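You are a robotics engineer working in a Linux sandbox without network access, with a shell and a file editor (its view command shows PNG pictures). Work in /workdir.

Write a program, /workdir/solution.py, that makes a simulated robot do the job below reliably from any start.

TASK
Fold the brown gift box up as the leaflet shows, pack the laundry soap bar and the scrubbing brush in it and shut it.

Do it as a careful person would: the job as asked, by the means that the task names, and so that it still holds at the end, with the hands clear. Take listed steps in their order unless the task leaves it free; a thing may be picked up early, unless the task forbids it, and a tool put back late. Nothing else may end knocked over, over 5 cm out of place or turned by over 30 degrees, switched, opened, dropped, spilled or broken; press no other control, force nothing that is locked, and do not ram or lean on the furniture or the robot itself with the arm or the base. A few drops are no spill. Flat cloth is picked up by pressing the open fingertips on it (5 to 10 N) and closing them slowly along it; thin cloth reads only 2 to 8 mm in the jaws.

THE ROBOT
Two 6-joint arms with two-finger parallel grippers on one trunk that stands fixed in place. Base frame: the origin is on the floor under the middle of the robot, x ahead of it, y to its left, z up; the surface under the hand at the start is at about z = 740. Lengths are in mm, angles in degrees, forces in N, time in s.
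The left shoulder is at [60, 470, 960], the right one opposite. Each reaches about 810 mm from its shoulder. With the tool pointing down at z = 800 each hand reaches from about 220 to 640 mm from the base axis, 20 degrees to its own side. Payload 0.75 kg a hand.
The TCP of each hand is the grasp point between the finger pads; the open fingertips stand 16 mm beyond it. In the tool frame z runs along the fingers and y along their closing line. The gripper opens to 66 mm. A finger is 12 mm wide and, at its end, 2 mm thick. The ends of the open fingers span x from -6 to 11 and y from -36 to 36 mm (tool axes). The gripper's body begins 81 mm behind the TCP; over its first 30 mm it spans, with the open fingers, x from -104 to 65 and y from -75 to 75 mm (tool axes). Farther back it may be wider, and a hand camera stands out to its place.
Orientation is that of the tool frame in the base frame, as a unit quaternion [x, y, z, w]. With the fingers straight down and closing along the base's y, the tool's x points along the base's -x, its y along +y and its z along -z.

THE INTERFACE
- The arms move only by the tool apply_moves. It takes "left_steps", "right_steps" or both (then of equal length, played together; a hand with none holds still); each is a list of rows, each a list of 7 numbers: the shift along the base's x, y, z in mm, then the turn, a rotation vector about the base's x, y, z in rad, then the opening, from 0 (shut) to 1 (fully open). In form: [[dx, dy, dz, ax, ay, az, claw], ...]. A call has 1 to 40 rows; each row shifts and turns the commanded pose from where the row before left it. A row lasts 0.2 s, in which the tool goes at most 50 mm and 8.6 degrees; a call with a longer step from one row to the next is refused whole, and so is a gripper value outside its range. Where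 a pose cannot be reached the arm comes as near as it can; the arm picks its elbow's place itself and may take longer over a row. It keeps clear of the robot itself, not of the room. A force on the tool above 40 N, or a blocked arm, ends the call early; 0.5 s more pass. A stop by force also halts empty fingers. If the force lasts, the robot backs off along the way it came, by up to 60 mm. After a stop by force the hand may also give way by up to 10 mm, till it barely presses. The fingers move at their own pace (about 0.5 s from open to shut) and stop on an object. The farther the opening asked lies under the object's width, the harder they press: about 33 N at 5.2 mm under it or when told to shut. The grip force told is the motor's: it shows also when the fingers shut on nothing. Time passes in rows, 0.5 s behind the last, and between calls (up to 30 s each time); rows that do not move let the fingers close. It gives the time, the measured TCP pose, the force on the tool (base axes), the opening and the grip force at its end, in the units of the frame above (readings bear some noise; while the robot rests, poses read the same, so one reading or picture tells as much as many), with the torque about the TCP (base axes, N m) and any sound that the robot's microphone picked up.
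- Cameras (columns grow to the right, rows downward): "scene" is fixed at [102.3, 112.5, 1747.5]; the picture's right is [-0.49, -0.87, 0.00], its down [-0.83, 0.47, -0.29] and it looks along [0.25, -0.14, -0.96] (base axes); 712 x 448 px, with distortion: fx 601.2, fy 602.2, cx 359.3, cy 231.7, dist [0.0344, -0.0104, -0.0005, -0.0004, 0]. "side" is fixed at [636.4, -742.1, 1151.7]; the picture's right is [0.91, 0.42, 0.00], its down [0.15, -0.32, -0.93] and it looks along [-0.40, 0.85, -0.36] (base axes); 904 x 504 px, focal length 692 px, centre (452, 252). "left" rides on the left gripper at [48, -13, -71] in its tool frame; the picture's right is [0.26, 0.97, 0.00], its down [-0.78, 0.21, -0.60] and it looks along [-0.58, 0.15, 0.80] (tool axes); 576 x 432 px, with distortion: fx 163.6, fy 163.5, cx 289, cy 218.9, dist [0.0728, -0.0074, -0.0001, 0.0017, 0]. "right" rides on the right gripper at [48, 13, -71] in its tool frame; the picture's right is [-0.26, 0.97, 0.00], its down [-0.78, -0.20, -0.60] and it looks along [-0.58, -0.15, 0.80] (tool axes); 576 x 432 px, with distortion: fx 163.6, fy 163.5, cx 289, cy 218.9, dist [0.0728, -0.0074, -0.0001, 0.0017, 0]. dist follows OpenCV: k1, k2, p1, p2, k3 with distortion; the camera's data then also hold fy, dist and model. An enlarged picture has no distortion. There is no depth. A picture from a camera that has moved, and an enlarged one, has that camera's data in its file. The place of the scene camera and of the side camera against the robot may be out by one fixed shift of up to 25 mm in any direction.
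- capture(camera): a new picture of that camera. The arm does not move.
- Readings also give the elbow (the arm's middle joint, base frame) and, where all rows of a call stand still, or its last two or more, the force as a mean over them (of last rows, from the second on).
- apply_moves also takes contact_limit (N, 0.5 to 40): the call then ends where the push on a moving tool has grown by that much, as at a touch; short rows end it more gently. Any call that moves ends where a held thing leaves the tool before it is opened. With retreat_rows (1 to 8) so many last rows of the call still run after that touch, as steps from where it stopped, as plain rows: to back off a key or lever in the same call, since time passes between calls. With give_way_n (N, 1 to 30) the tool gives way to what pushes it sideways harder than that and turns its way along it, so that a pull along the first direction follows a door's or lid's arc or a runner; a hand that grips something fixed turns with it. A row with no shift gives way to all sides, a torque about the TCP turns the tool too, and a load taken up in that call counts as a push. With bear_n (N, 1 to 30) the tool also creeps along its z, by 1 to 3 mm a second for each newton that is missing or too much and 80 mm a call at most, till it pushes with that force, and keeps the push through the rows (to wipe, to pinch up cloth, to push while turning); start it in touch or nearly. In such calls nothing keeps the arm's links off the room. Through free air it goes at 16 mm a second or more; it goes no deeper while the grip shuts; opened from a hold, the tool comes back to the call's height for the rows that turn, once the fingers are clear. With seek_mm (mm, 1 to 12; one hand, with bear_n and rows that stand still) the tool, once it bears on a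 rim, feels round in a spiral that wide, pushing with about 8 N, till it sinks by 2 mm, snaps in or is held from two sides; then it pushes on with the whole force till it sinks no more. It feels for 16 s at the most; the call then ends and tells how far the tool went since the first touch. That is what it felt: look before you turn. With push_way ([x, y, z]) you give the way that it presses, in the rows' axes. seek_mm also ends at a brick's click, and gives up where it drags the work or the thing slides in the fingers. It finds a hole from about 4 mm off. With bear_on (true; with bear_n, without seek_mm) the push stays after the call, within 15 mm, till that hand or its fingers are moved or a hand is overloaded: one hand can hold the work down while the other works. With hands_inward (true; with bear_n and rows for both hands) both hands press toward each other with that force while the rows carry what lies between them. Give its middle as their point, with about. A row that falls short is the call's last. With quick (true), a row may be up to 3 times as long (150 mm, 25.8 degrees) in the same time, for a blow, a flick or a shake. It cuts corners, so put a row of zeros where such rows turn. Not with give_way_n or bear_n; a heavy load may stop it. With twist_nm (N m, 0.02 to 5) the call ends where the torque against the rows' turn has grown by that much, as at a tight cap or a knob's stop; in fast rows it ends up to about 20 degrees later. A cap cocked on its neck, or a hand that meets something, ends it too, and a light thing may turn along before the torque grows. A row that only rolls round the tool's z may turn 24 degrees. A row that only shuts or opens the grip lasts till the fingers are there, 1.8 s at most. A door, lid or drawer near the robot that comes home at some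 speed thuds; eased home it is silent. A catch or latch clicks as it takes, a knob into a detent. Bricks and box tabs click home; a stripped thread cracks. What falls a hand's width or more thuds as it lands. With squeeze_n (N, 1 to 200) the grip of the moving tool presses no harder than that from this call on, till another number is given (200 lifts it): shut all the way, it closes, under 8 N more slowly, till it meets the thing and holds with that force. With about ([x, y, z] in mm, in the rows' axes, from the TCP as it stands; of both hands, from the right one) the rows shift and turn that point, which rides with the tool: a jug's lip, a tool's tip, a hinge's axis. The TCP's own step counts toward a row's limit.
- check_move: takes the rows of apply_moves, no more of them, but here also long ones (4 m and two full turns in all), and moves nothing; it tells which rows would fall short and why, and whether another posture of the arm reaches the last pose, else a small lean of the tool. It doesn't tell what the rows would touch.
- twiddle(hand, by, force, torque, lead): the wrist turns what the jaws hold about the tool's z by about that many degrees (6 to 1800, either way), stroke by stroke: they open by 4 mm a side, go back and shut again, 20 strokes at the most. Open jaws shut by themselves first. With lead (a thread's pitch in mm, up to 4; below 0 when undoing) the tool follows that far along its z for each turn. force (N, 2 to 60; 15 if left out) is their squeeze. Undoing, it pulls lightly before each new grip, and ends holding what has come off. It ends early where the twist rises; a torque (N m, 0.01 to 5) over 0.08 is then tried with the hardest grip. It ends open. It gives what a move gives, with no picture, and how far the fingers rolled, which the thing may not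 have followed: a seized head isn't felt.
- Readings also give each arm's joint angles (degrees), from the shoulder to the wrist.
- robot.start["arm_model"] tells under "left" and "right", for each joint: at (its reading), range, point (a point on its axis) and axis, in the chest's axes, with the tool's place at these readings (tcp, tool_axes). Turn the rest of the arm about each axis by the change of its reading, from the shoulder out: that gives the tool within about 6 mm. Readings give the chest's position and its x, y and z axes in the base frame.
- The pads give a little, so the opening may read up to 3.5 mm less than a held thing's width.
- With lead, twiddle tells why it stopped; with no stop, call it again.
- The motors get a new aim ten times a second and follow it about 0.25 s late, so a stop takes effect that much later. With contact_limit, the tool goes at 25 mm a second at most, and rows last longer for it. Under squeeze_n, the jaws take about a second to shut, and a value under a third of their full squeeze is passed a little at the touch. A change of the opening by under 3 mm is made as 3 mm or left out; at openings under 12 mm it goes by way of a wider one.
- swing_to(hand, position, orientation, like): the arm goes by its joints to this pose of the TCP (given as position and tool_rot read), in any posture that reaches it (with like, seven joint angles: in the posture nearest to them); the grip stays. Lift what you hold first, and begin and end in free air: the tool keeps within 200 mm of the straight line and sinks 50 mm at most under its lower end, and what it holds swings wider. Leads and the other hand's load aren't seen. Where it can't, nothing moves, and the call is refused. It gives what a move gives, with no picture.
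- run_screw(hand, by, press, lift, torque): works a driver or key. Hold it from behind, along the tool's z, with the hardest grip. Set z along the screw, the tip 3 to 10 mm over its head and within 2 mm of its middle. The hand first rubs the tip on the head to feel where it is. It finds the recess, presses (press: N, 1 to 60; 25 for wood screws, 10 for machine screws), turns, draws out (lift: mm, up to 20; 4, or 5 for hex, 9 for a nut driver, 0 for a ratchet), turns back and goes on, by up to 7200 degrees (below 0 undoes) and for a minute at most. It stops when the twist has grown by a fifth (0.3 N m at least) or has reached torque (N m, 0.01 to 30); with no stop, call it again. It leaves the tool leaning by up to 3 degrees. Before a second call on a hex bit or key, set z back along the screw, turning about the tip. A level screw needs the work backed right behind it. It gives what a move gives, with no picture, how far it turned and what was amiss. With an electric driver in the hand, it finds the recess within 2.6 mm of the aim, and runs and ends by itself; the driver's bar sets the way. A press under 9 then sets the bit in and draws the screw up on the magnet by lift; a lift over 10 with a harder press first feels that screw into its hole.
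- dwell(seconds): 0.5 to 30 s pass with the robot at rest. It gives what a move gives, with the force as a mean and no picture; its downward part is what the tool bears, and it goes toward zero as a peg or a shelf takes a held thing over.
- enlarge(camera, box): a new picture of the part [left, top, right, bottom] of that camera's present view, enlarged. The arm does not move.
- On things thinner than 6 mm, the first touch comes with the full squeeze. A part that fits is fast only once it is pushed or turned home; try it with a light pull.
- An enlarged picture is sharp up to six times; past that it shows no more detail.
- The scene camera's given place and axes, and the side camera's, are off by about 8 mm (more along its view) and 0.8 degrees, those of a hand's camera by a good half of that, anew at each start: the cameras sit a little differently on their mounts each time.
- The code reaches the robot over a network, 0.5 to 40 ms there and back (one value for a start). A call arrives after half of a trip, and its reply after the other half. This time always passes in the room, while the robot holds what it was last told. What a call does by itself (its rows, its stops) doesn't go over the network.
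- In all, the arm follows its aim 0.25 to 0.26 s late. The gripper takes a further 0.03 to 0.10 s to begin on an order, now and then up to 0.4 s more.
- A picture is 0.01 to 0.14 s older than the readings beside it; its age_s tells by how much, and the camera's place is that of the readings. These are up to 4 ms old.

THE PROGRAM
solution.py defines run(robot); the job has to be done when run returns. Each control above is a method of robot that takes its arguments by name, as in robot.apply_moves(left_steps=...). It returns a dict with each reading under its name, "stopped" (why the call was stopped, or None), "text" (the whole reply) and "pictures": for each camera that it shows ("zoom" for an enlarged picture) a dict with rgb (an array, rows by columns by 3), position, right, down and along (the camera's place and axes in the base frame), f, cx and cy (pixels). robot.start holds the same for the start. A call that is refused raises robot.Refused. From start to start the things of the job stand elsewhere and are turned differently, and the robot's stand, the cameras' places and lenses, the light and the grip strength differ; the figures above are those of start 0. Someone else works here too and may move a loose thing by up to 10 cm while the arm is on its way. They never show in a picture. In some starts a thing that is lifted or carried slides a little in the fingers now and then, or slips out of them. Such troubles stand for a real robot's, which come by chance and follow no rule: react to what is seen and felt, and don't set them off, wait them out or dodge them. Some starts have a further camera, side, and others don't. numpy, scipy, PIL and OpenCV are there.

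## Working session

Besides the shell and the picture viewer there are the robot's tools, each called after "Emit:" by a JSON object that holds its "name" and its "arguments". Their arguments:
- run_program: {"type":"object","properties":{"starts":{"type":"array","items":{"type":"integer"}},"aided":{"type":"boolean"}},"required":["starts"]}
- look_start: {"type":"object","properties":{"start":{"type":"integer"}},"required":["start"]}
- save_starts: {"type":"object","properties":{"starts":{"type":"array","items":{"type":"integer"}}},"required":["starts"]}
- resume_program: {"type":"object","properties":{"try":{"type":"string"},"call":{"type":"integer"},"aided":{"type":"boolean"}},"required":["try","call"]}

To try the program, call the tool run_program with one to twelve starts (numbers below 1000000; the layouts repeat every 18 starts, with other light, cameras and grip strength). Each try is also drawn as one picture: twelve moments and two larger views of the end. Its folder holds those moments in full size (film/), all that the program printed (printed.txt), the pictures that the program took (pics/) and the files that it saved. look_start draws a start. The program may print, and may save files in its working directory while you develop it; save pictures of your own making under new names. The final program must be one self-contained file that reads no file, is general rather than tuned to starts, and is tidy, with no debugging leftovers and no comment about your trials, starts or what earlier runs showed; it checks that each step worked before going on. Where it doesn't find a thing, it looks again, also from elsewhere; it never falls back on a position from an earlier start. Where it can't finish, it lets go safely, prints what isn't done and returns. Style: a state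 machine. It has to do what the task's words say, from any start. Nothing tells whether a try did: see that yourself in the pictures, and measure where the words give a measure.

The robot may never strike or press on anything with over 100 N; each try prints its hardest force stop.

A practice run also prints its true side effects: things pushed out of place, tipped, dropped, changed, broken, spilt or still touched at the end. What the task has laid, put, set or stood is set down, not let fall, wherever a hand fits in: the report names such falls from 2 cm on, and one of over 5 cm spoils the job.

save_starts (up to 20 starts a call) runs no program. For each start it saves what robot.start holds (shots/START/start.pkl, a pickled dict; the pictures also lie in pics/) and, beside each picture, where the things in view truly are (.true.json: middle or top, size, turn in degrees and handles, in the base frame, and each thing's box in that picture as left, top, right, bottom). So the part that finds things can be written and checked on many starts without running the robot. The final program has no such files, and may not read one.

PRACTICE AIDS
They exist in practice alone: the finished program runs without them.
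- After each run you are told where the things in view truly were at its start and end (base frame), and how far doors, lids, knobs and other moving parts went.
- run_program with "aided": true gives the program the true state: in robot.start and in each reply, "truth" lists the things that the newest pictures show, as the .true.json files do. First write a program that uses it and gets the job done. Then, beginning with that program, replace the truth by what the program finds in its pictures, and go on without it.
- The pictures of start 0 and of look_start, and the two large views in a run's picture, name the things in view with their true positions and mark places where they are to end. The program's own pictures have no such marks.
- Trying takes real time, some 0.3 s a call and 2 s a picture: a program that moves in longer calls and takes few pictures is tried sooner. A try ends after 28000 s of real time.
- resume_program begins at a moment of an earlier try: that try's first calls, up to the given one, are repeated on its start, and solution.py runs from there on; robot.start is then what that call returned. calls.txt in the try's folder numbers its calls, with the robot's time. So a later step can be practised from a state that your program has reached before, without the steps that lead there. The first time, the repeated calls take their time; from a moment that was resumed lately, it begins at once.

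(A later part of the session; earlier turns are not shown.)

```bash
cd /workdir && cat src/m1_model.py src/m2_rig.py
```

```text
"""Folds the gift box, packs the soap bar and the brush into it and shuts it.

Lengths are in mm, forces in N, angles in degrees unless a name says otherwise.
Box frame: origin on the table under the middle of the base, y toward the lid, z up.
"""
import functools
import heapq
import itertools
from dataclasses import dataclass, replace

import cv2
import numpy as np
from scipy.spatial.transform import Rotation

HANDS = ("left", "right")
OTHER = {"left": "right", "right": "left"}
X, Y, Z = np.eye(3)
TABLE_Z = 740.0


class Trouble(Exception):
    """A step did not go as it should; the state machine looks again and decides."""


# ---------------------------------------------------------------- small geometry

def sind(a):
    return np.sin(np.radians(a))


def cosd(a):
    return np.cos(np.radians(a))


def unit(v):
    v = np.asarray(v, float)
    return v / np.linalg.norm(v, axis=-1, keepdims=True)


def capped(v, most):
    return v * min(1.0, most / max(np.linalg.norm(v), 1e-9))


def wrap(a):
    return (a + 180.0) % 360.0 - 180.0


def from_rotvec(v):
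    return cv2.Rodrigues(np.asarray(v, float))[0]


def to_rotvec(rot):
    return Rotation.from_matrix(rot).as_rotvec()


def turn(axis, degrees):
    return from_rotvec(np.asarray(axis, float) * np.radians(degrees))


def tool_axes(z, y):
    """The tool's orientation with the fingers along z, closing as nearly as may be along y."""
    z = unit(z)
    y = unit(y - z * (y @ z))
    return np.stack([np.cross(y, z), y, z], 1)


@dataclass
class Frame:
    """A rigid transform."""
    rot: np.ndarray
    origin: np.ndarray

    def __call__(self, points):
        return np.asarray(points, float) @ self.rot.T + self.origin

    def __matmul__(self, inner):
        return Frame(self.rot @ inner.rot, self(inner.origin))

    def inverse(self):
        return Frame(self.rot.T, -self.origin @ self.rot)

    def flat(self):
        """Its place on the table as x, y and yaw."""
        return np.array([*self.origin[:2], np.degrees(np.arctan2(self.rot[1, 0], self.rot[0, 0]))])


def on_table(place):
    return Frame(turn(Z, place[2]), np.array([place[0], place[1], TABLE_Z]))


def cuboid_distance(points, low, high):
    """Signed distance from points to an upright cuboid."""
    beyond = np.maximum(np.subtract(low, points), np.subtract(points, high))
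    return np.linalg.norm(np.maximum(beyond, 0), axis=-1) + np.minimum(beyond.max(-1), 0)


# ---------------------------------------------------------------- the blank

BOARD = 2.8


@dataclass
class Panel:
    """A stiff part of the blank, as it lies flat. Its crease runs across `out`, `at` from the middle."""
    parent: str
    out: np.ndarray
    at: float
    outline: np.ndarray

    @property
    def length(self):
        return (self.outline @ self.out[:2]).max() - self.at


def make_panels():
    def both_halves(half):
        return np.array(half + [(-x, y) for x, y in half[::-1]], float)

    panels = {
        "base": Panel("", Y, 0.0, both_halves([(91.5, -76.5), (91.5, 76.5)])),
        "front wall": Panel("base", -Y, 76.5, both_halves([(93, -133.3), (93, -76.5)])),
        "wall top": Panel("front wall", -Y, 133.3, both_halves([(89.5, -140.2), (89.5, -133.3)])),
        "inner wall": Panel("wall top", -Y, 140.2, both_halves([(86, -195.8), (89, -140.2)])),
        "back wall": Panel("base", Y, 76.5, both_halves([(92, 76.5), (92, 133.8)])),
        "lid": Panel("back wall", Y, 133.8, both_halves([(88, 133.8), (88, 276.8)])),
        "lid flap": Panel("lid", Y, 276.8, both_halves([(83, 276.8), (73, 325.4)])),
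    }
    side = np.array([(91.5, -74.6), (148.6, -74.6), (148.6, 74.6), (91.5, 74.6)])
    ear = np.array([(95.3, 73.2), (147, 73.2), (147, 113), (137.2, 133), (95.3, 133)])
    wing = np.array([(87, 138.8), (106, 146.7), (120.5, 164.5), (136, 193.5), (136, 251), (87, 270.3)])
    for name, s in (("left", -1), ("right", 1)):
        panels[f"{name} side"] = Panel("base", s * X, 91.5, side * (s, 1))
        panels[f"{name} front ear"] = Panel(f"{name} side", -Y, 73.2, ear * (s, -1))
        panels[f"{name} back ear"] = Panel(f"{name} side", Y, 73.2, ear * (s, 1))
        panels[f"{name} lid wing"] = Panel("lid", s * X, 87.0, wing * (s, 1))
    return panels


PANELS = make_panels()
CREASES = [name for name in PANELS if name != "base"]
SIDES = ["left side", "right side"]
EARS = ["left front ear", "right front ear", "left back ear", "right back ear"]
WINGS = ["left lid wing", "right lid wing"]
ROLL = ["front wall", "wall top", "inner wall"]
LID = ["back wall", "lid", "lid flap", *WINGS]


def lineage(name):
    """A panel and those that it hangs on."""
    return [name, *lineage(PANELS[name].parent)] if name else []


def crease_axis(name):
    """A point on a panel's crease and the direction about which it folds up, on the flat blank."""
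    panel = PANELS[name]
    return panel.out * panel.at + Z * BOARD / 2, np.cross(panel.out, Z)


def panel_frames(angles):
    """Where each panel of the flat blank goes, in the box frame, at these crease angles."""
    frames = {"base": Frame(np.eye(3), np.zeros(3))}
    for name in CREASES:
        point, axis = crease_axis(name)
        rot = turn(axis, angles.get(name, 0.0))
        frames[name] = frames[PANELS[name].parent] @ Frame(rot, point - rot @ point)
    return frames


def box_distance(points, angles, skip=()):
    """Distance from points in the box frame to the nearest panel."""
    nearest = np.full(points.shape[:-1], np.inf)
    for name, frame in panel_frames(angles).items():
        if name not in skip:
            outline = PANELS[name].outline
            local = (points - frame.origin) @ frame.rot
            nearest = np.minimum(nearest, cuboid_distance(local, [*outline.min(0), 0], [*outline.max(0), BOARD]))
    return nearest


# ---------------------------------------------------------------- the arms

SHOULDER = {"left": np.array([60.0, 470.0, 960.0]), "right": np.array([60.0, -470.0, 960.0])}
MIRROR = {"left": -1, "right": 1}
UPPER_ARM, FOREARM, WRIST_TO_TCP, ELBOW_OFFSET = 305.94, 300.0, 199.8, 11.31
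JOINT_STIFFNESS = np.array([78.0, 260.0, 210.0, 55.0, 110.0, 20.0])  # N m per rad
JOINT_PLAY = np.array([0.13, 0.8, 0.47, 0.17, 0.26, 0.17])
JOINT_SAG = np.array([0.0, 1.3, 0.15, 0.0, 0.0, 0.0])
JAW = 66.0
TIP = np.array([3.2, 0.0, 16.0])
TRUNK_RADIUS = 85.0
PLATFORM = ([-400, -590, 780], [172, 590, 843])


def arm_forward(hand, q):
    """The TCP's position, the tool's orientation and the Jacobian (m, rad) at six joint angles."""
    s, shoulder = MIRROR[hand], SHOULDER[hand]
    waist = turn(Z, s * q[0])
    elbow = shoulder + waist @ turn(Y, q[1] + ELBOW_OFFSET)[:, 2] * UPPER_ARM
    forearm = waist @ turn(Y, q[1] + q[2])
    wrist = elbow + forearm[:, 2] * FOREARM
    rolled = forearm @ turn(Z, s * q[3])
    rot = rolled @ turn(Y, q[4]) @ turn(Z, s * q[5])
    tcp = wrist + rot[:, 2] * WRIST_TO_TCP
    axes = np.array([s * Z, waist[:, 1], waist[:, 1], s * forearm[:, 2], rolled[:, 1], s * rot[:, 2]])
    levers = (tcp - np.array([shoulder, shoulder, elbow, wrist, wrist, wrist])) / 1000
    return tcp, rot, np.hstack([np.cross(axes, levers), axes]).T


def arm_inverse(hand, tcp, rot):
    """Joint angles, the stretch from shoulder to wrist, the wrist and the elbow, for arrays of poses."""
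    s = MIRROR[hand]
    wrist = tcp - rot[..., 2] * WRIST_TO_TCP
    w = wrist - SHOULDER[hand]
    stretch = np.linalg.norm(w, axis=-1)
    d = np.clip(stretch, 50, UPPER_ARM + FOREARM - 0.1)
    azimuth = np.arctan2(w[..., 1], w[..., 0])
    slope = np.arctan2(np.hypot(w[..., 0], w[..., 1]), w[..., 2])
    upper = slope - np.arccos((UPPER_ARM ** 2 + d ** 2 - FOREARM ** 2) / (2 * UPPER_ARM * d))
    fore = slope + np.arccos((FOREARM ** 2 + d ** 2 - UPPER_ARM ** 2) / (2 * FOREARM * d))
    ca, sa, cf, sf = np.cos(azimuth), np.sin(azimuth), np.cos(fore), np.sin(fore)
    axes = np.stack([np.stack(row, -1) for row in
                     ((ca * cf, sa * cf, -sf), (-sa, ca, 0 * ca), (ca * sf, sa * sf, cf))], -2)
    m = axes @ rot
    upper = upper - np.radians(ELBOW_OFFSET)
    q = np.stack([s * azimuth, upper, fore - upper, s * np.arctan2(m[..., 1, 2], m[..., 0, 2]),
                  np.arccos(np.clip(m[..., 2, 2], -1, 1)), s * np.arctan2(m[..., 2, 1], -m[..., 2, 0])], -1)
    return np.degrees(q), stretch, wrist, wrist - axes[..., 2, :] * FOREARM


# The corners of a fingertip, from the middle of its pad, and the edges that run from them toward the hand.
FINGER_CORNERS = np.array([(x, y, 0.0) for x in (-6, 6) for y in (0, 2)])
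FINGER_EDGES = np.array([(x, y, -1.0) for x in (-0.34, 0.34) for y in (0.1, 0.45)])

# The hand as spheres (x, y, z, radius) in the tool frame. A finger's y counts from its pad's tip.
FINGER_BALLS = np.array([(2, 4.5, -2, 9), (-4, 9, -20, 11), (7, 9, -20, 11), (-13, 15, -46, 14), (15, 15, -46, 14),
                         (0, 17, -66, 18)], float)
BODY_BALLS = np.array([*[(x, y, -88, 18) for x in (-9, 9) for y in (-63, -32, 32, 63)], (0, 0, -90, 24),
                       (48, 0, -86, 19), (-18, 0, -116, 34), (-60, 0, -122, 18), (-86, 0, -116, 26),
                       (-104, 0, -106, 26), (0, 0, -155, 36), (0, 0, -200, 38)], float)
FOREARM_BALLS = np.linspace(0.17, 1, 6)
HAND_RADII = np.concatenate([FINGER_BALLS[:, 3], FINGER_BALLS[:, 3], BODY_BALLS[:, 3]])
ARM_RADII = np.concatenate([HAND_RADII, np.full(len(FOREARM_BALLS), 36.0)])
FINGER_COUNT = 2 * len(FINGER_BALLS)


def hand_balls(tcp, rot, width):
    """The centres of the hand's spheres for arrays of poses and openings."""
    side = np.concatenate([np.ones(len(FINGER_BALLS)), -np.ones(len(FINGER_BALLS)), np.zeros(len(BODY_BALLS))])
    local = np.concatenate([FINGER_BALLS[:, :3], FINGER_BALLS[:, :3] * (1, -1, 1), BODY_BALLS[:, :3]])
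    local = local + np.multiply.outer(np.multiply.outer(np.asarray(width) / 2, side), Y)
    return local @ np.swapaxes(rot, -1, -2) + tcp[..., None, :]


def arm_balls(hand, tcp, rot, width):
    """The centres of the spheres of the hand and the forearm."""
    _, _, wrist, elbow = arm_inverse(hand, tcp, rot)
    forearm = wrist[..., None, :] + (elbow - wrist)[..., None, :] * FOREARM_BALLS[:, None]
    return np.concatenate([hand_balls(tcp, rot, width), forearm], -2)


def arm_gap(one, others):
    """The least gap between one arm's spheres (any number of poses) and each of the other arm's poses."""
    a = one.reshape(-1, 3).astype(np.float32) - np.float32([400, 0, 800])
    b = others.astype(np.float32) - np.float32([400, 0, 800])
    square = (b * b).sum(-1)[..., None] + (a * a).sum(-1) - 2 * b @ a.T
    gaps = np.sqrt(np.maximum(square, 0)) - np.resize(ARM_RADII, len(a)).astype(np.float32)
    return (gaps.min(-1) - ARM_RADII).min(-1)


# ---------------------------------------------------------------- moving the arms

@dataclass
class Pose:
    """A pose of the tool with its opening."""
    tcp: np.ndarray
    rot: np.ndarray
    width: float

    def seen_from(self, frame):
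        return Pose(frame(self.tcp), frame.rot @ self.rot, self.width)

    def shifted(self, by):
        return Pose(self.tcp + by, self.rot, self.width)

    def opened(self, width):
        return Pose(self.tcp, self.rot, width)

    def tip(self, finger=0):
        """The tip of the finger on the tool's +y (1) or -y (-1) side, or the point between the tips."""
        return self.tcp + self.rot @ (TIP + Y * finger * self.width / 2)


def posture(hand, pose):
    """The joint angles and the opening for a pose."""
    return np.append(arm_inverse(hand, pose.tcp, pose.rot)[0], pose.width)


def posed(hand, q):
    return Pose(*arm_forward(hand, q)[:2], q[6])


def tip_at(point, rot, width=0.0, finger=0):
    """The pose that puts a fingertip at a point."""
    return Pose(point - rot @ (TIP + Y * finger * width / 2), rot, width)


def swung(pose, finger, axis, degrees):
    """The pose turned about one of its fingertips."""
    return tip_at(pose.tip(finger), turn(axis, degrees) @ pose.rot, pose.width, finger)


def nudged(frame, by):
    """A frame shifted by the first three numbers and turned about its origin by the last three."""
    return Frame(from_rotvec(np.radians(by[3:])) @ frame.rot, frame.origin + by[:3])


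class Calibration:
    """How an arm truly stands against its readings: offsets of its joints, of its foot and of its camera's mount."""
    SPREAD = np.array([0.6, 0.5, 0.5, 2.0, 2.0, 3.0, 6.0, 3.0, 2.5, 0.25, 0.25, 0.1, 4.3, 3.0, 4.3, 0.4, 0.4, 0.4])
    DRIFT = np.array([0.02, 0.02, 0.02, 0.06, 0.06, 0.06, 0.4, 0.4, 0.4, 0.02, 0.02, 0, 0, 0, 0, 0, 0, 0])
    MOUNT = slice(12, 18)

    def __init__(self, hand, values=np.zeros(18)):
        s, shoulder = MIRROR[hand], Frame(np.eye(3), SHOULDER[hand])
        self.hand, self.offsets = hand, np.append(values[:6], 0)
        self.foot = nudged(shoulder, values[6:12]) @ shoulder.inverse()
        axes = tool_axes((-0.5767, -0.1527 * s, 0.8025), np.array([-0.7758, -0.2052 * s, -0.5966]))
        self.mount = nudged(Frame(axes, np.array([48.0, 13.0 * s, -71.0])), values[self.MOUNT])

    def true_pose(self, read):
        return posed(self.hand, posture(self.hand, read) + self.offsets).seen_from(self.foot)

    def read_posture(self, pose):
        return posture(self.hand, pose.seen_from(self.foot.inverse())) - self.offsets

    def camera(self, pose):
        return Frame(pose.rot, pose.tcp) @ self.mount


class Rig:
    """The robot's two arms.

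    `aim` is where each tool would rest now if nothing touched it. What is `sent` differs from that by the joints'
    sag, and by their friction, which makes each joint trail in the direction of its `lead`.
    """

    def __init__(self, robot):
        self.robot = robot
        self.reply = robot.start
        self.heard = ""
        self.calibration = {hand: Calibration(hand) for hand in HANDS}
        self.aim = {hand: self.pose(hand) for hand in HANDS}
        self.lead = {hand: np.zeros(6) for hand in HANDS}
        self.sent = {hand: self.command(hand) for hand in HANDS}

    def take(self, reply):
        if "left_position" in reply:
            self.reply = reply
            self.heard += reply["text"]
        return reply

    def recalibrate(self, calibration):
        hand = calibration.hand
        self.aim[hand] = calibration.true_pose(posed(hand, self.calibration[hand].read_posture(self.aim[hand])))
        self.calibration[hand] = calibration

    def pose(self, hand):
        return self.calibration[hand].true_pose(self.reading(hand))

    def reading(self, hand):
        rot = Rotation.from_quat(self.reply[f"{hand}_tool_rot"]).as_matrix()
        width = float(np.clip(self.reply[f"{hand}_width"], 0, JAW))
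        return Pose(np.array(self.reply[f"{hand}_position"], float), rot, width)

    def joints(self, hand):
        return np.delete(self.reply[f"{hand}_joint angles"], 2)

    def effort(self, hand):
        """The force with which the tool pushes."""
        return -np.array(self.reply[f"{hand}_force"], float)

    def moment(self, hand):
        return np.array(self.reply[f"{hand}_moment"], float)

    def command(self, hand):
        q = self.calibration[hand].read_posture(self.aim[hand])
        return posed(hand, q + np.append(JOINT_PLAY * self.lead[hand] - JOINT_SAG, 0))

    def next_row(self, hand):
        """The row that takes the command as near to the aim as one row can."""
        last, goal = self.sent[hand], self.command(hand)
        shift, spin = capped(goal.tcp - last.tcp, 49.5), capped(to_rotvec(goal.rot @ last.rot.T), np.radians(8.5))
        self.sent[hand] = Pose(last.tcp + shift, from_rotvec(spin) @ last.rot, goal.width)
        return [*map(float, shift), *map(float, spin), float(np.clip(goal.width / JAW, 0, 1))]

    def rows_to(self, hand, poses, step, angle, stuck):
        rows = []
        for pose in poses:
            start = self.aim[hand]
            shift, spin = pose.tcp - start.tcp, to_rotvec(pose.rot @ start.rot.T)
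            count = int(np.ceil(max(np.linalg.norm(shift) / step, np.degrees(np.linalg.norm(spin)) / angle, 1e-6)))
            for share in np.linspace(0, 1, count + 1)[1:]:
                before = posture(hand, self.aim[hand])
                self.aim[hand] = Pose(start.tcp + shift * share, from_rotvec(spin * share) @ start.rot, pose.width)
                if not stuck:
                    self.lead[hand] = np.clip(self.lead[hand] + 25 * (posture(hand, self.aim[hand]) - before)[:6], -1, 1)
                rows.append(self.next_row(hand))
        while max(map(abs, (row := self.next_row(hand))[:6])) > 1e-4:
            rows.append(row)
        return rows

    def move(self, paths, step=40.0, angle=8.0, stuck=False, **options):
        """Takes the hands through their lists of poses, together. A tool that is stuck only changes its push."""
        rows = {hand: self.rows_to(hand, poses, step, angle, stuck) for hand, poses in paths.items()}
        count = max(map(len, rows.values()))
        for hand in rows:
            rows[hand] += [[0.0] * 6 + [rows[hand][-1][6]]] * (count - len(rows[hand]))
        for first in range(0, count, 40):
            steps = {f"{hand}_steps": part[first:first + 40] for hand, part in rows.items()}
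            reply = self.take(self.robot.apply_moves(**steps, **options))
            if reply["stopped"]:
                for hand in rows:
                    self.sent[hand], self.lead[hand] = self.reading(hand).opened(self.aim[hand].width), np.zeros(6)
                    sagged = posed(hand, posture(hand, self.sent[hand]) + np.append(JOINT_SAG, 0))
                    self.aim[hand] = self.calibration[hand].true_pose(sagged)
                raise Trouble(reply["stopped"])

    def go(self, hand, *poses, **options):
        self.move({hand: poses}, **options)

    def settle(self, *hands, within=1.5, tries=2):
        """In free air: takes the readings as the truth about the aims, and moves again where they are off."""
        goals = {hand: self.aim[hand] for hand in hands}
        for tries_left in range(tries, -1, -1):
            for hand in hands:
                self.aim[hand] = self.pose(hand).opened(goals[hand].width)
                self.sent[hand] = self.command(hand)
            off = {hand: [goal] for hand, goal in goals.items() if np.linalg.norm(goal.tcp - self.aim[hand].tcp) > within}
            if not off or not tries_left:
                return
            self.move(off)

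    def sprung(self, hand, pose, force):
        """The aim at which the soft arm pushes with that much more force than it does at `pose`."""
        jacobian = arm_forward(hand, self.joints(hand))[2]
        give = jacobian @ (jacobian[:3].T @ force / JOINT_STIFFNESS)
        return Pose(pose.tcp + 1000 * give[:3], from_rotvec(give[3:]) @ pose.rot, pose.width)

    def push(self, hand, force):
        self.go(hand, self.sprung(hand, self.aim[hand], force), stuck=True)

    def lag_force(self, hand, goal):
        """How much harder the arm would have to push to get its TCP to a goal."""
        jacobian = arm_forward(hand, self.joints(hand))[2][:3]
        return np.linalg.solve(1000 * jacobian @ (jacobian / JOINT_STIFFNESS).T, goal.tcp - self.pose(hand).tcp)

    def follow(self, hand, path, most=8.0, step=12.0, note=None):
        """Goes through pairs of a pose and the force expected there, and pushes up to `most` harder where it lags."""
        extra = np.zeros(3)
        for pose, force in path:
            self.go(hand, self.sprung(hand, pose, force + extra), step=step)
            extra = capped(extra + 0.6 * self.lag_force(hand, pose), most)
            if note: note(f"lag {np.round(pose.tcp - self.pose(hand).tcp)}")

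    def hold_force(self, hand, force, tries=2, within=2.5):
        """Brings the push of a tool that is stuck on something to this force."""
        for _ in range(tries):
            error = force - self.effort(hand)
            if np.linalg.norm(error) < within:
                return
            self.push(hand, 0.7 * error)

    def touch(self, hand, pose):
        """Comes straight down to a pose, or on beyond it, until a fingertip touches something firm."""
        self.go(hand, pose.shifted(Z * 9), step=25)
        self.settle(hand, tries=0)
        free = self.effort(hand)[2]
        for depth in (1, 5, 9, 13, 17):
            self.go(hand, pose.shifted(-Z * depth), step=5)
            if free - self.effort(hand)[2] > 4.5:
                return
        raise Trouble("the finger found nothing to press on")

    def press_on(self, hand, pose, force):
        self.touch(hand, pose)
        self.hold_force(hand, force, tries=4, within=3.5)

    def lift_off(self, hand, height):
        """Takes the load off a pressing tool, and raises it, slowly at first."""
        here = self.pose(hand).opened(self.aim[hand].width)
        rising = [here.shifted(Z * z) for z in (0, 5, 10, 20, height)]
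        self.go(hand, *rising, step=22)

    def picture(self, camera):
        return self.take(self.robot.capture(camera=camera))["pictures"][camera]

    def enlarged(self, camera, box):
        return self.take(self.robot.enlarge(camera=camera, box=[int(side) for side in box]))["pictures"]["zoom"]
```

```bash
cd /workdir && cat src/m3_plan.py src/m7_job.py
```

```text
# ---------------------------------------------------------------- planning

SIZES = {"soap bar": np.array([105.0, 48.0, 28.0]), "brush": np.array([100.0, 44.0, 31.0])}
LEAFLET = np.array([(x, y, z) for x, z in ((0, 0), (90, 285)) for y in (-215, 215)], float)
LOW_JOINTS = np.array([-170.0, -95.0, 8.0, -160.0, 16.0, -162.0])
HIGH_JOINTS = np.array([170.0, 66.0, 165.0, 160.0, 120.0, 162.0])
LONGEST_STRETCH = 585.0
HOVER = 90.0
BODY_BERTH = 33.0  # the arms refuse to come nearer to the robot's body
TRIFLING, EASY, BEARABLE = 1.2, 3.0, 4.0  # costs of plans
PARKED = {"left": np.array([12.0, -25.0, 115.0, 0.0, 80.0, 0.0]), "right": np.array([12.0, -25.0, 115.0, 0.0, 80.0, 0.0])}


@dataclass
class World:
    """What is known of the room. The x of `edge` and of `leaflet` points away from the robot."""
    box: Frame
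    edge: Frame
    leaflet: Frame
    things: dict
    angles: dict
    failed: tuple = ()  # hands and poses from which a step went wrong

    def distance(self, points, skip=(), berth=BODY_BERTH):
        """Distance from points to the robot's platform and trunk (less a berth), the leaflet and the loose things."""
        nearest = np.minimum(cuboid_distance(points, *PLATFORM), np.hypot(points[..., 0], points[..., 1]) - TRUNK_RADIUS) - berth
        local = self.leaflet.inverse()(points)
        nearest = np.minimum(nearest, np.maximum(0.3 * local[..., 2] - 0.95 * local[..., 0], abs(local[..., 1]) - 260))
        for name, frame in self.things.items():
            if name not in skip:
                size = SIZES[name]
                nearest = np.minimum(nearest, cuboid_distance(frame.inverse()(points), size * (-0.5, -0.5, 0),
                                                              size * (0.5, 0.5, 1)))
        return nearest

    def room(self, points):
        """Distance from points to anything but the arms."""
        to_box = box_distance(self.box.inverse()(points), self.angles)
        return np.minimum(np.minimum(self.distance(points), to_box), points[..., 2] - TABLE_Z)


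@dataclass
class Way:
    """One way in which a hand may do its part of a step, as key poses in the box frame."""
    cost: float
    keys: list
    style: object = None


class Choice:
    """Ways with equally many key poses, less those that would run into the table or the box."""

    def __init__(self, ways, stages, touched=()):
        tcp = np.array([[key.tcp for key in way.keys] for way in ways])
        rot = np.array([[key.rot for key in way.keys] for way in ways])
        width = np.array([[key.width for key in way.keys] for way in ways])
        balls = hand_balls(tcp, rot, width)
        fingers, body = balls[..., :FINGER_COUNT, :], balls[..., FINGER_COUNT:, :]
        room = (body[..., 2] - HAND_RADII[FINGER_COUNT:]).min((1, 2)) - 8
        for key, angles in stages:
            room = np.minimum(room, (box_distance(body[:, key], angles) - HAND_RADII[FINGER_COUNT:]).min(1) - 8)
            room = np.minimum(room, (box_distance(fingers[:, key], angles, touched) - HAND_RADII[:FINGER_COUNT]).min(1))
        keep = np.flatnonzero(room > 0)
        self.ways = [ways[i] for i in keep]
        self.tcp, self.rot, self.width = tcp[keep], rot[keep], width[keep]
        self.cost = np.array([way.cost for way in self.ways]) + np.maximum(0, 1 - room[keep] / 6)

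    def within_reach(self, hand, world, touched=()):
        """The numbers of the ways that this arm can go, with their costs and the arm's spheres."""
        tcp, rot = world.box(self.tcp), world.box.rot @ self.rot
        q, stretch, _, _ = arm_inverse(hand, tcp, rot)
        slack = np.minimum(q - LOW_JOINTS, HIGH_JOINTS - q).min((1, 2))
        stretch = stretch.max(1)
        smooth = abs(np.diff(q, axis=1)).max((1, 2)) < 120
        found = np.flatnonzero((slack > 0) & (stretch < LONGEST_STRETCH) & smooth)
        balls = arm_balls(hand, tcp[found], rot[found], self.width[found])
        room = (world.distance(balls, touched) - ARM_RADII).min((1, 2))
        cost = (self.cost[found] + np.maximum(0, 1 - slack[found] / 15) + np.maximum(0, stretch[found] - 545) / 40
                + np.maximum(0, 1 - room / 30))
        for who, pose in world.failed:
            alike = (np.linalg.norm(tcp[found, 0] - pose.tcp, axis=1) < 12) & (abs(rot[found, 0] - pose.rot).max((1, 2)) < 0.12)
            cost += 0.7 * alike * (who == hand)
        free = room > 8
        return found[free], cost[free], balls[free]


@functools.cache
def tool_turns(leans, azimuths, rolls):
    """Orientations of the tool that point down, upright or leaning, each with its lean."""
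    return [(lean, tool_axes(turn(Z, azimuth) @ (sind(lean), 0, -cosd(lean)), Y) @ turn(Z, roll))
            for lean in leans for azimuth in range(0, 360, azimuths if lean else 360) for roll in range(0, 360, rolls)]


def anchor_ways(spots, leans=(0, 15, 28, 40), azimuths=30, rolls=45):
    """Shut fingers that press on one of these spots."""
    return [Way((lean / 35) ** 2, [tip_at(spot + Z * (HOVER - 20), rot), tip_at(spot, rot)], spot)
            for spot in spots for lean, rot in tool_turns(leans, azimuths, rolls)]


@dataclass
class Plan:
    """Which hand works in which way, and how the other one holds the box meanwhile."""
    cost: float
    hand: str
    way: Way
    anchor: Way = None


def crowding(gaps):
    """What it costs that the arms come this near to each other."""
    return np.where(gaps > 12, np.maximum(0, 45 - gaps) / 15, np.inf)


def best_plan(step, world, enough=0.0):
    """The cheapest plan for a step, or the first whose cost is low enough, or None."""
    best = None
    for hand in HANDS:
        numbers, costs, balls = step.work.within_reach(hand, world, step.touched)
        if len(numbers) and step.anchors:
            holds, hold_costs, hold_balls = step.anchors.within_reach(OTHER[hand], world, step.touched)
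            spots = np.array([step.anchors.ways[i].style for i in holds]).reshape(-1, 3)
            hold_costs = hold_costs + np.where(world.edge.inverse()(world.box(spots))[:, 0] > 25, 0, np.inf)
        for i in np.argsort(costs)[:12]:
            way = step.work.ways[numbers[i]]
            bound = best.cost if best else 12.0
            if costs[i] >= bound or (cost := costs[i] + step.surcharge(hand, way, world)) >= bound:
                continue
            if not step.anchors:
                best = Plan(cost, hand, way)
                continue
            totals = cost + hold_costs + step.anchor_cost(way, spots)
            order = np.argsort(totals)
            for first in range(0, len(order), 60):
                some = order[first:first + 60]
                if totals[some[0]] >= bound:
                    break
                hovering, pressing = hold_balls[some, 0], hold_balls[some, 1]
                paid = totals[some] + crowding(np.minimum(arm_gap(balls[i, [0, -1]], hovering), arm_gap(balls[i], pressing)))
                if paid.min() < bound:
                    bound = paid.min()
                    best = Plan(bound, hand, way, step.anchors.ways[holds[some[paid.argmin()]]])
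            if best and best.cost <= enough:
                return best
    return best


def plan_cost(step, world):
    plan = best_plan(step, world, enough=TRIFLING)
    return max(TRIFLING, plan.cost) if plan and plan.cost < BEARABLE else 2 * BEARABLE


def joint_line(hand, start, end, count):
    """Poses along a straight line between two sets of joint angles and openings."""
    return [posed(hand, q) for q in np.linspace(start, end, count)]


def find_route(world, starts, goals, busy, laden):
    """Pairs of postures through which both arms get from their starts to their goals without touching anything."""
    stops = {}
    for hand in HANDS:
        raised = [pose.shifted(Z * 110) for pose in (starts[hand], goals[hand])]
        stops[hand] = [posture(hand, starts[hand]), posture(hand, goals[hand]), np.append(PARKED[hand], goals[hand].width)]
        stops[hand] += [posture(hand, pose) for pose in raised if arm_inverse(hand, pose.tcp, pose.rot)[1] < 600]
        if hand == busy:
            del stops[hand][2:]

    @functools.cache
    def sweep(hand, a, b):
        poses = joint_line(hand, stops[hand][a], stops[hand][b], 16)
        balls = np.array([arm_balls(hand, pose.tcp, pose.rot, pose.width) for pose in poses])
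        room = (world.room(balls) - ARM_RADII).min(1)
        if hand == laden:
            load = np.array([pose.tip() + np.outer((-32, 0, 32), pose.rot[:, 0]) for pose in poses])
            room = np.minimum(room, world.room(load).min(1) - 28)
        return balls, room

    def is_free(here, there):
        (left, left_room), (right, right_room) = (sweep(hand, a, b) for hand, a, b in zip(HANDS, here, there))
        between = np.array([arm_gap(one, other[None])[0] for one, other in zip(left, right)])
        return all(room.min() > min(30, room[0] - 4, room[-1] - 4) and room[1:-1].min() > min(8, room[0] - 4)
                   for room in (left_room, right_room, between))

    def duration(here, there):
        return 15 + max(abs(stops[hand][a] - stops[hand][b])[:6].max() for hand, a, b in zip(HANDS, here, there))

    pairs = list(itertools.product(*(range(len(stops[hand])) for hand in HANDS)))
    queue, reached = [(0.0, [(0, 0)])], set()
    while queue:
        time, route = heapq.heappop(queue)
        if route[-1] in reached or (len(route) > 1 and not is_free(*route[-2:])):
            continue
        if route[-1] == (1, 1):
            return [{hand: stops[hand][i] for hand, i in zip(HANDS, pair)} for pair in route]
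        reached.add(route[-1])
        for pair in pairs:
            heapq.heappush(queue, (time + duration(route[-1], pair), route + [pair]))
    raise Trouble("no free way for the arms")


def travel(rig, world, goals, busy=None, laden=None):
    """Takes the hands through free air to their goals. A hand without one comes back if it makes way; a busy one stays."""
    starts = {hand: rig.pose(hand) if hand == busy else rig.aim[hand] for hand in HANDS}
    route = find_route(world, starts, {**starts, **goals}, busy, laden)
    paths = {hand: [] for hand in HANDS if hand != busy}
    for here, there in zip(route, route[1:]):
        count = 1
        for hand in paths:
            poses = joint_line(hand, here[hand], there[hand], 9)
            for a, b in zip(poses, poses[1:]):
                spin = np.degrees(np.linalg.norm(to_rotvec(b.rot @ a.rot.T)))
                count = max(count, 8 * np.linalg.norm(b.tcp - a.tcp) / 42, 8 * spin / 7.8)
        for hand in paths:
            paths[hand] += joint_line(hand, here[hand], there[hand], int(count) + 2)[1:]
    rig.move(paths, step=25.0 if laden else 49.0, angle=8.5)


# ---------------------------------------------------------------- what is still to be folded

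def across_from(side):
    return grid(-PANELS[side].out[0] * np.array([20, 45, 70]), (-100, -50, 0, 50, 100))


def ears_of(side):
    return [ear for ear in EARS if PANELS[ear].parent == side]


def side_steps(angles):
    steps = []
    for name in SIDES:
        if angles[name] < 5:
            steps.append(Nick(name, angles, (-40, 0, 40)))
        elif angles[name] < 78 and max(angles[ear] for ear in ears_of(name)) < 30:
            steps.append(Fold(name, angles, (-50, 0, 50), across_from(name)))
    return steps


def ear_steps(angles):
    steps = []
    for side in SIDES:
        ears = [TuckEar(ear, angles) for ear in ears_of(side) if angles[ear] < 78]
        steps += ears if ears or angles[side] > 83 else [StandSide(side, angles, across_from(side))]
    return steps


def front_steps(angles):
    if angles["front wall"] > 82 and sum(angles[name] for name in ROLL) > 258:
        return [] if angles["tabs"] else [PressTabs(angles)]
    if angles["front wall"] > 30:
        return [RollOver(angles)]
    if edge_of("inner wall", angles)[2] > 6:
        return [RaiseFront(angles)]
    return [Nick("inner wall", angles, (-15, 0, 15))]


def lid_edge_steps(angles):
    steps, angles = [], {**angles, "back wall": 0.0, "lid": 0.0}
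    for name in (*WINGS, "lid flap"):
        out = PANELS[name].out
        offsets = np.array([210.0, 222.0, 235.0]) * out[0] if name in WINGS else (-40, 0, 40)
        if angles[name] < 5:
            steps.append(Nick(name, angles, offsets))
        elif angles[name] < (88 if name in WINGS else 80):
            spots = grid(-out[0] * np.array([0, 25, 50, 72]), (185, 215, 245)) if name in WINGS else grid((-60, -30, 0, 30, 60), (192, 207))
            steps.append(Fold(name, angles, offsets, spots, top=175.0, press=22.0))
    return steps


def back_steps(angles):
    return [RaiseBack(angles)] if angles["back wall"] + angles["lid"] < 20 else []


def pack_steps(angles):
    return [Pack(name, angles) for name in SIZES if not angles[name]]


def lid_steps(angles):
    return [ShutLid(angles)] if angles["back wall"] + angles["lid"] < 172 else []


STAGES = [side_steps, ear_steps, front_steps, lid_edge_steps, back_steps, pack_steps, lid_steps]


def steps_ahead(stage, angles):
    """The steps that will be needed in this stage and the next ones, each with its weight in choosing a place."""
    ahead, stages = [], STAGES[STAGES.index(stage):]
    for weight, wanted in zip((1.0, 0.3, 0.3) if stage is back_steps else (1.0, 0.3), stages):
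        while steps := wanted(angles):
            ahead += [(step, weight) for step in steps]
            for step in steps:
                angles = {**angles, **step.result}
    return ahead


def lookout(hand, target, distance):
    """A pose in which the hand's camera has a point on the table well in view, from the side of its own shoulder."""
    heading = (target - SHOULDER[hand]) * (1, 1, 0)
    lean = np.degrees(np.arcsin(np.clip((np.linalg.norm(heading) - 215) / (distance + WRIST_TO_TCP), 0.1, 0.72)))
    ahead = unit(heading) * sind(lean) - Z * cosd(lean)
    tcp = target - ahead * distance
    tcp -= unit(heading) * max(0, np.linalg.norm((tcp - ahead * WRIST_TO_TCP - SHOULDER[hand])[:2]) - 500)
    return Pose(tcp, tool_axes(ahead, np.cross(Z, heading)), 0.0)


class Job:
    def __init__(self, robot):
        self.rig, self.sight = Rig(robot), Sight()
        self.world = self.scene = None
        self.doubtful = []
        self.done = {"tabs": 0, **dict.fromkeys(SIZES, 0)}

    def view(self, source, picture=None):
        rig = self.rig
        view = View(source, picture or rig.picture(source), rig.reading(source) if source in HANDS else None)
        view.camera = self.sight.camera(view)
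        balls = [arm_balls(hand, *vars(rig.pose(hand)).values()) for hand in HANDS]
        view.mask(np.vstack(balls), np.tile(ARM_RADII, 2), [(Frame(np.eye(3), np.zeros(3)), *map(np.array, PLATFORM))])
        return view

    def close_up(self):
        """An enlarged view of the box from the scene camera."""
        size = np.array(self.scene.maps.shape[1::-1])
        pixels = self.scene.project(self.world.box(np.vstack(slabs(self.world.angles))))
        half = max(np.ptp(pixels, axis=0) / size * 0.5 + 0.07)
        if half > 0.42:
            return self.view("scene")
        middle = np.clip((pixels.min(0) + pixels.max(0)) / 2, half * size, (1 - half) * size)
        return self.view("scene", self.rig.enlarged("scene", [*(middle - half * size), *(middle + half * size)]))

    def adopt(self):
        """Takes over what the sight has made of the last views."""
        self.world = replace(self.world, box=self.sight.box, angles={**self.sight.angles, **self.done})
        for hand in HANDS:
            self.rig.recalibrate(self.sight.calibration(hand))

    def grounds(self, views):
        """The views laid onto the table, less the box and, where they are known, the leaflet and the floor."""
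        world, grounds = self.world, [Ground(view) for view in views]
        for ground in grounds:
            ground.leave_out([world.box(corners) for corners in slabs(world.angles)])
            if world.edge:
                ground.leave_out([world.leaflet(LEAFLET)], 16)
                ground.known &= (ground.cells - world.edge.origin[:2]) @ world.edge.rot[:2, 0] > 0
        return grounds

    def see_room(self, views):
        """Finds the table's edge and the leaflet."""
        world, near = self.world, self.world.box.flat()
        world.edge = None
        grounds = self.grounds(views)
        world.edge = find_edge(grounds, near)
        world.leaflet = find_leaflet(grounds, world.edge, near)[1]

    def see_things(self, views):
        grounds = self.grounds(views)
        for name in SIZES:
            fit, frame = find_thing(name, grounds, self.world.box.flat(), 700)
            if fit > 0.6:
                self.world.things[name] = frame

    def first_look(self):
        views = [self.view(source, self.rig.robot.start["pictures"][source]) for source in ("scene", *HANDS)]
        for view in views[1:]:
            self.sight.see_fingers(view)
        self.sight.search_box(views, np.array([400.0, 0.0, 0.0]), 450, 180)
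        self.sight.refine(views, rounds=9)
        self.scene, self.world = views[0], World(self.sight.box, None, None, {}, self.sight.angles)
        self.adopt()
        self.see_room(views)
        self.see_things(views)
        self.survey(wide=True)

    def survey(self, wide=False):
        """Draws both hands back, and looks at the box with their cameras and the scene camera."""
        world, doubtful = self.world, self.doubtful
        corners = [corners for name, corners in zip(PANELS, slabs(world.angles)) if name in doubtful or not doubtful]
        target = world.box(np.vstack(corners).mean(0) * (0.7, 0.7, 0))
        travel(self.rig, world, {hand: lookout(hand, target, 420 if wide else 300) for hand in HANDS})
        views = [self.view("scene") if wide else self.close_up(), *map(self.view, HANDS)]
        self.sight.track(views, doubtful)
        self.doubtful = []
        self.adopt()
        if wide:
            self.see_room(views)
        self.see_things(views)

    def glance(self, hands, slid=1.0):
        """Makes sure from close by that the box is where it was, and learns how the hands stand to it."""
        self.sight.loosen(slid)
        if not self.sight.try_refine([self.view(hand) for hand in hands]):
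            raise Trouble("the box is not where it was")
        self.adopt()
        return self.world.box

    def expect(self, angles):
        for name, angle in angles.items():
            if name in CREASES:
                self.sight.assume_angle(name, angle, 6.0)
            else:
                self.done[name] = angle
        self.adopt()

    def expect_box(self, place, doubt):
        self.sight.assume(Sight.PART["box"], place, (doubt / 2, doubt / 2, doubt / 5))

    def spot(self, name, hand):
        """Looks at a loose thing from above it, and makes sure that it is still where it was."""
        before = self.world.things.pop(name).flat()
        fit, frame = find_thing(name, self.grounds([self.view(hand)]), before, 130)
        if fit < 0.3:
            raise Trouble(f"the {name} is no longer there")
        place = frame.flat()
        place[2] = before[2] + wrap(2 * (place[2] - before[2])) / 2
        self.world.things[name] = on_table(place)
        if np.hypot(*(place - before)[:2]) > 20 or abs(place[2] - before[2]) > 15:
            raise Trouble(f"the {name} has been moved")

    def parked(self, hand):
        return Pose(*arm_forward(hand, PARKED[hand])[:2], 0.0)

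    def carry_out(self, step, plan):
        goals = step.approach(plan, self.world)
        travel(self.rig, self.world, {OTHER[plan.hand]: self.parked(OTHER[plan.hand]), **goals})
        self.rig.settle(*goals, within=3, tries=1)
        step.look(self, plan)
        self.doubtful = [name for name in step.result if name in CREASES]
        self.world.failed += tuple(goals.items())
        step.perform(self, plan)
        self.expect(step.result)
        self.survey()

    def withdraw(self):
        """Takes the load off both hands, and draws them back and up from whatever they touch."""
        rig, paths = self.rig, {}
        for hand in HANDS:
            here = rig.pose(hand)
            if here.tcp[2] < TABLE_Z + 170:
                here = here.opened(min(JAW, here.width + 10) if here.width > 2 else 0)
                back = here.shifted(Z * 12 - here.rot[:, 2] * 30)
                paths[hand] = [here, here, back, back.shifted(Z * 70)]
        if paths:
            rig.move(paths, step=15, squeeze_n=200)

    def recover(self):
        self.withdraw()
        self.survey()

    def move_box(self, goal):
        for _ in range(3):
            off = self.world.box.flat() - goal
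            if np.hypot(*off[:2]) < 14 and abs(wrap(off[2])) < 5 or not (move := plan_move(self.world, goal)):
                return
            self.carry_out(*move)

    def advance(self, stage):
        """Does one step of a stage, or moves the box to where one can be done. True once the stage is complete."""
        steps = stage(self.world.angles)
        plans = [(plan, step) for step in steps if (plan := best_plan(step, self.world)) and plan.cost < BEARABLE]
        if plans:
            plan, step = min(plans, key=lambda pair: pair[0].cost)
            self.carry_out(step, plan)
        elif steps and stage is pack_steps and not any(within_grasp(step.name, self.world) for step in steps):
            self.carry_out(*plan_fetch(steps[0].name, self.world))
        elif steps:
            self.move_box(choose_place(self.world, steps, steps_ahead(stage, self.world.angles)))
        return not steps
```

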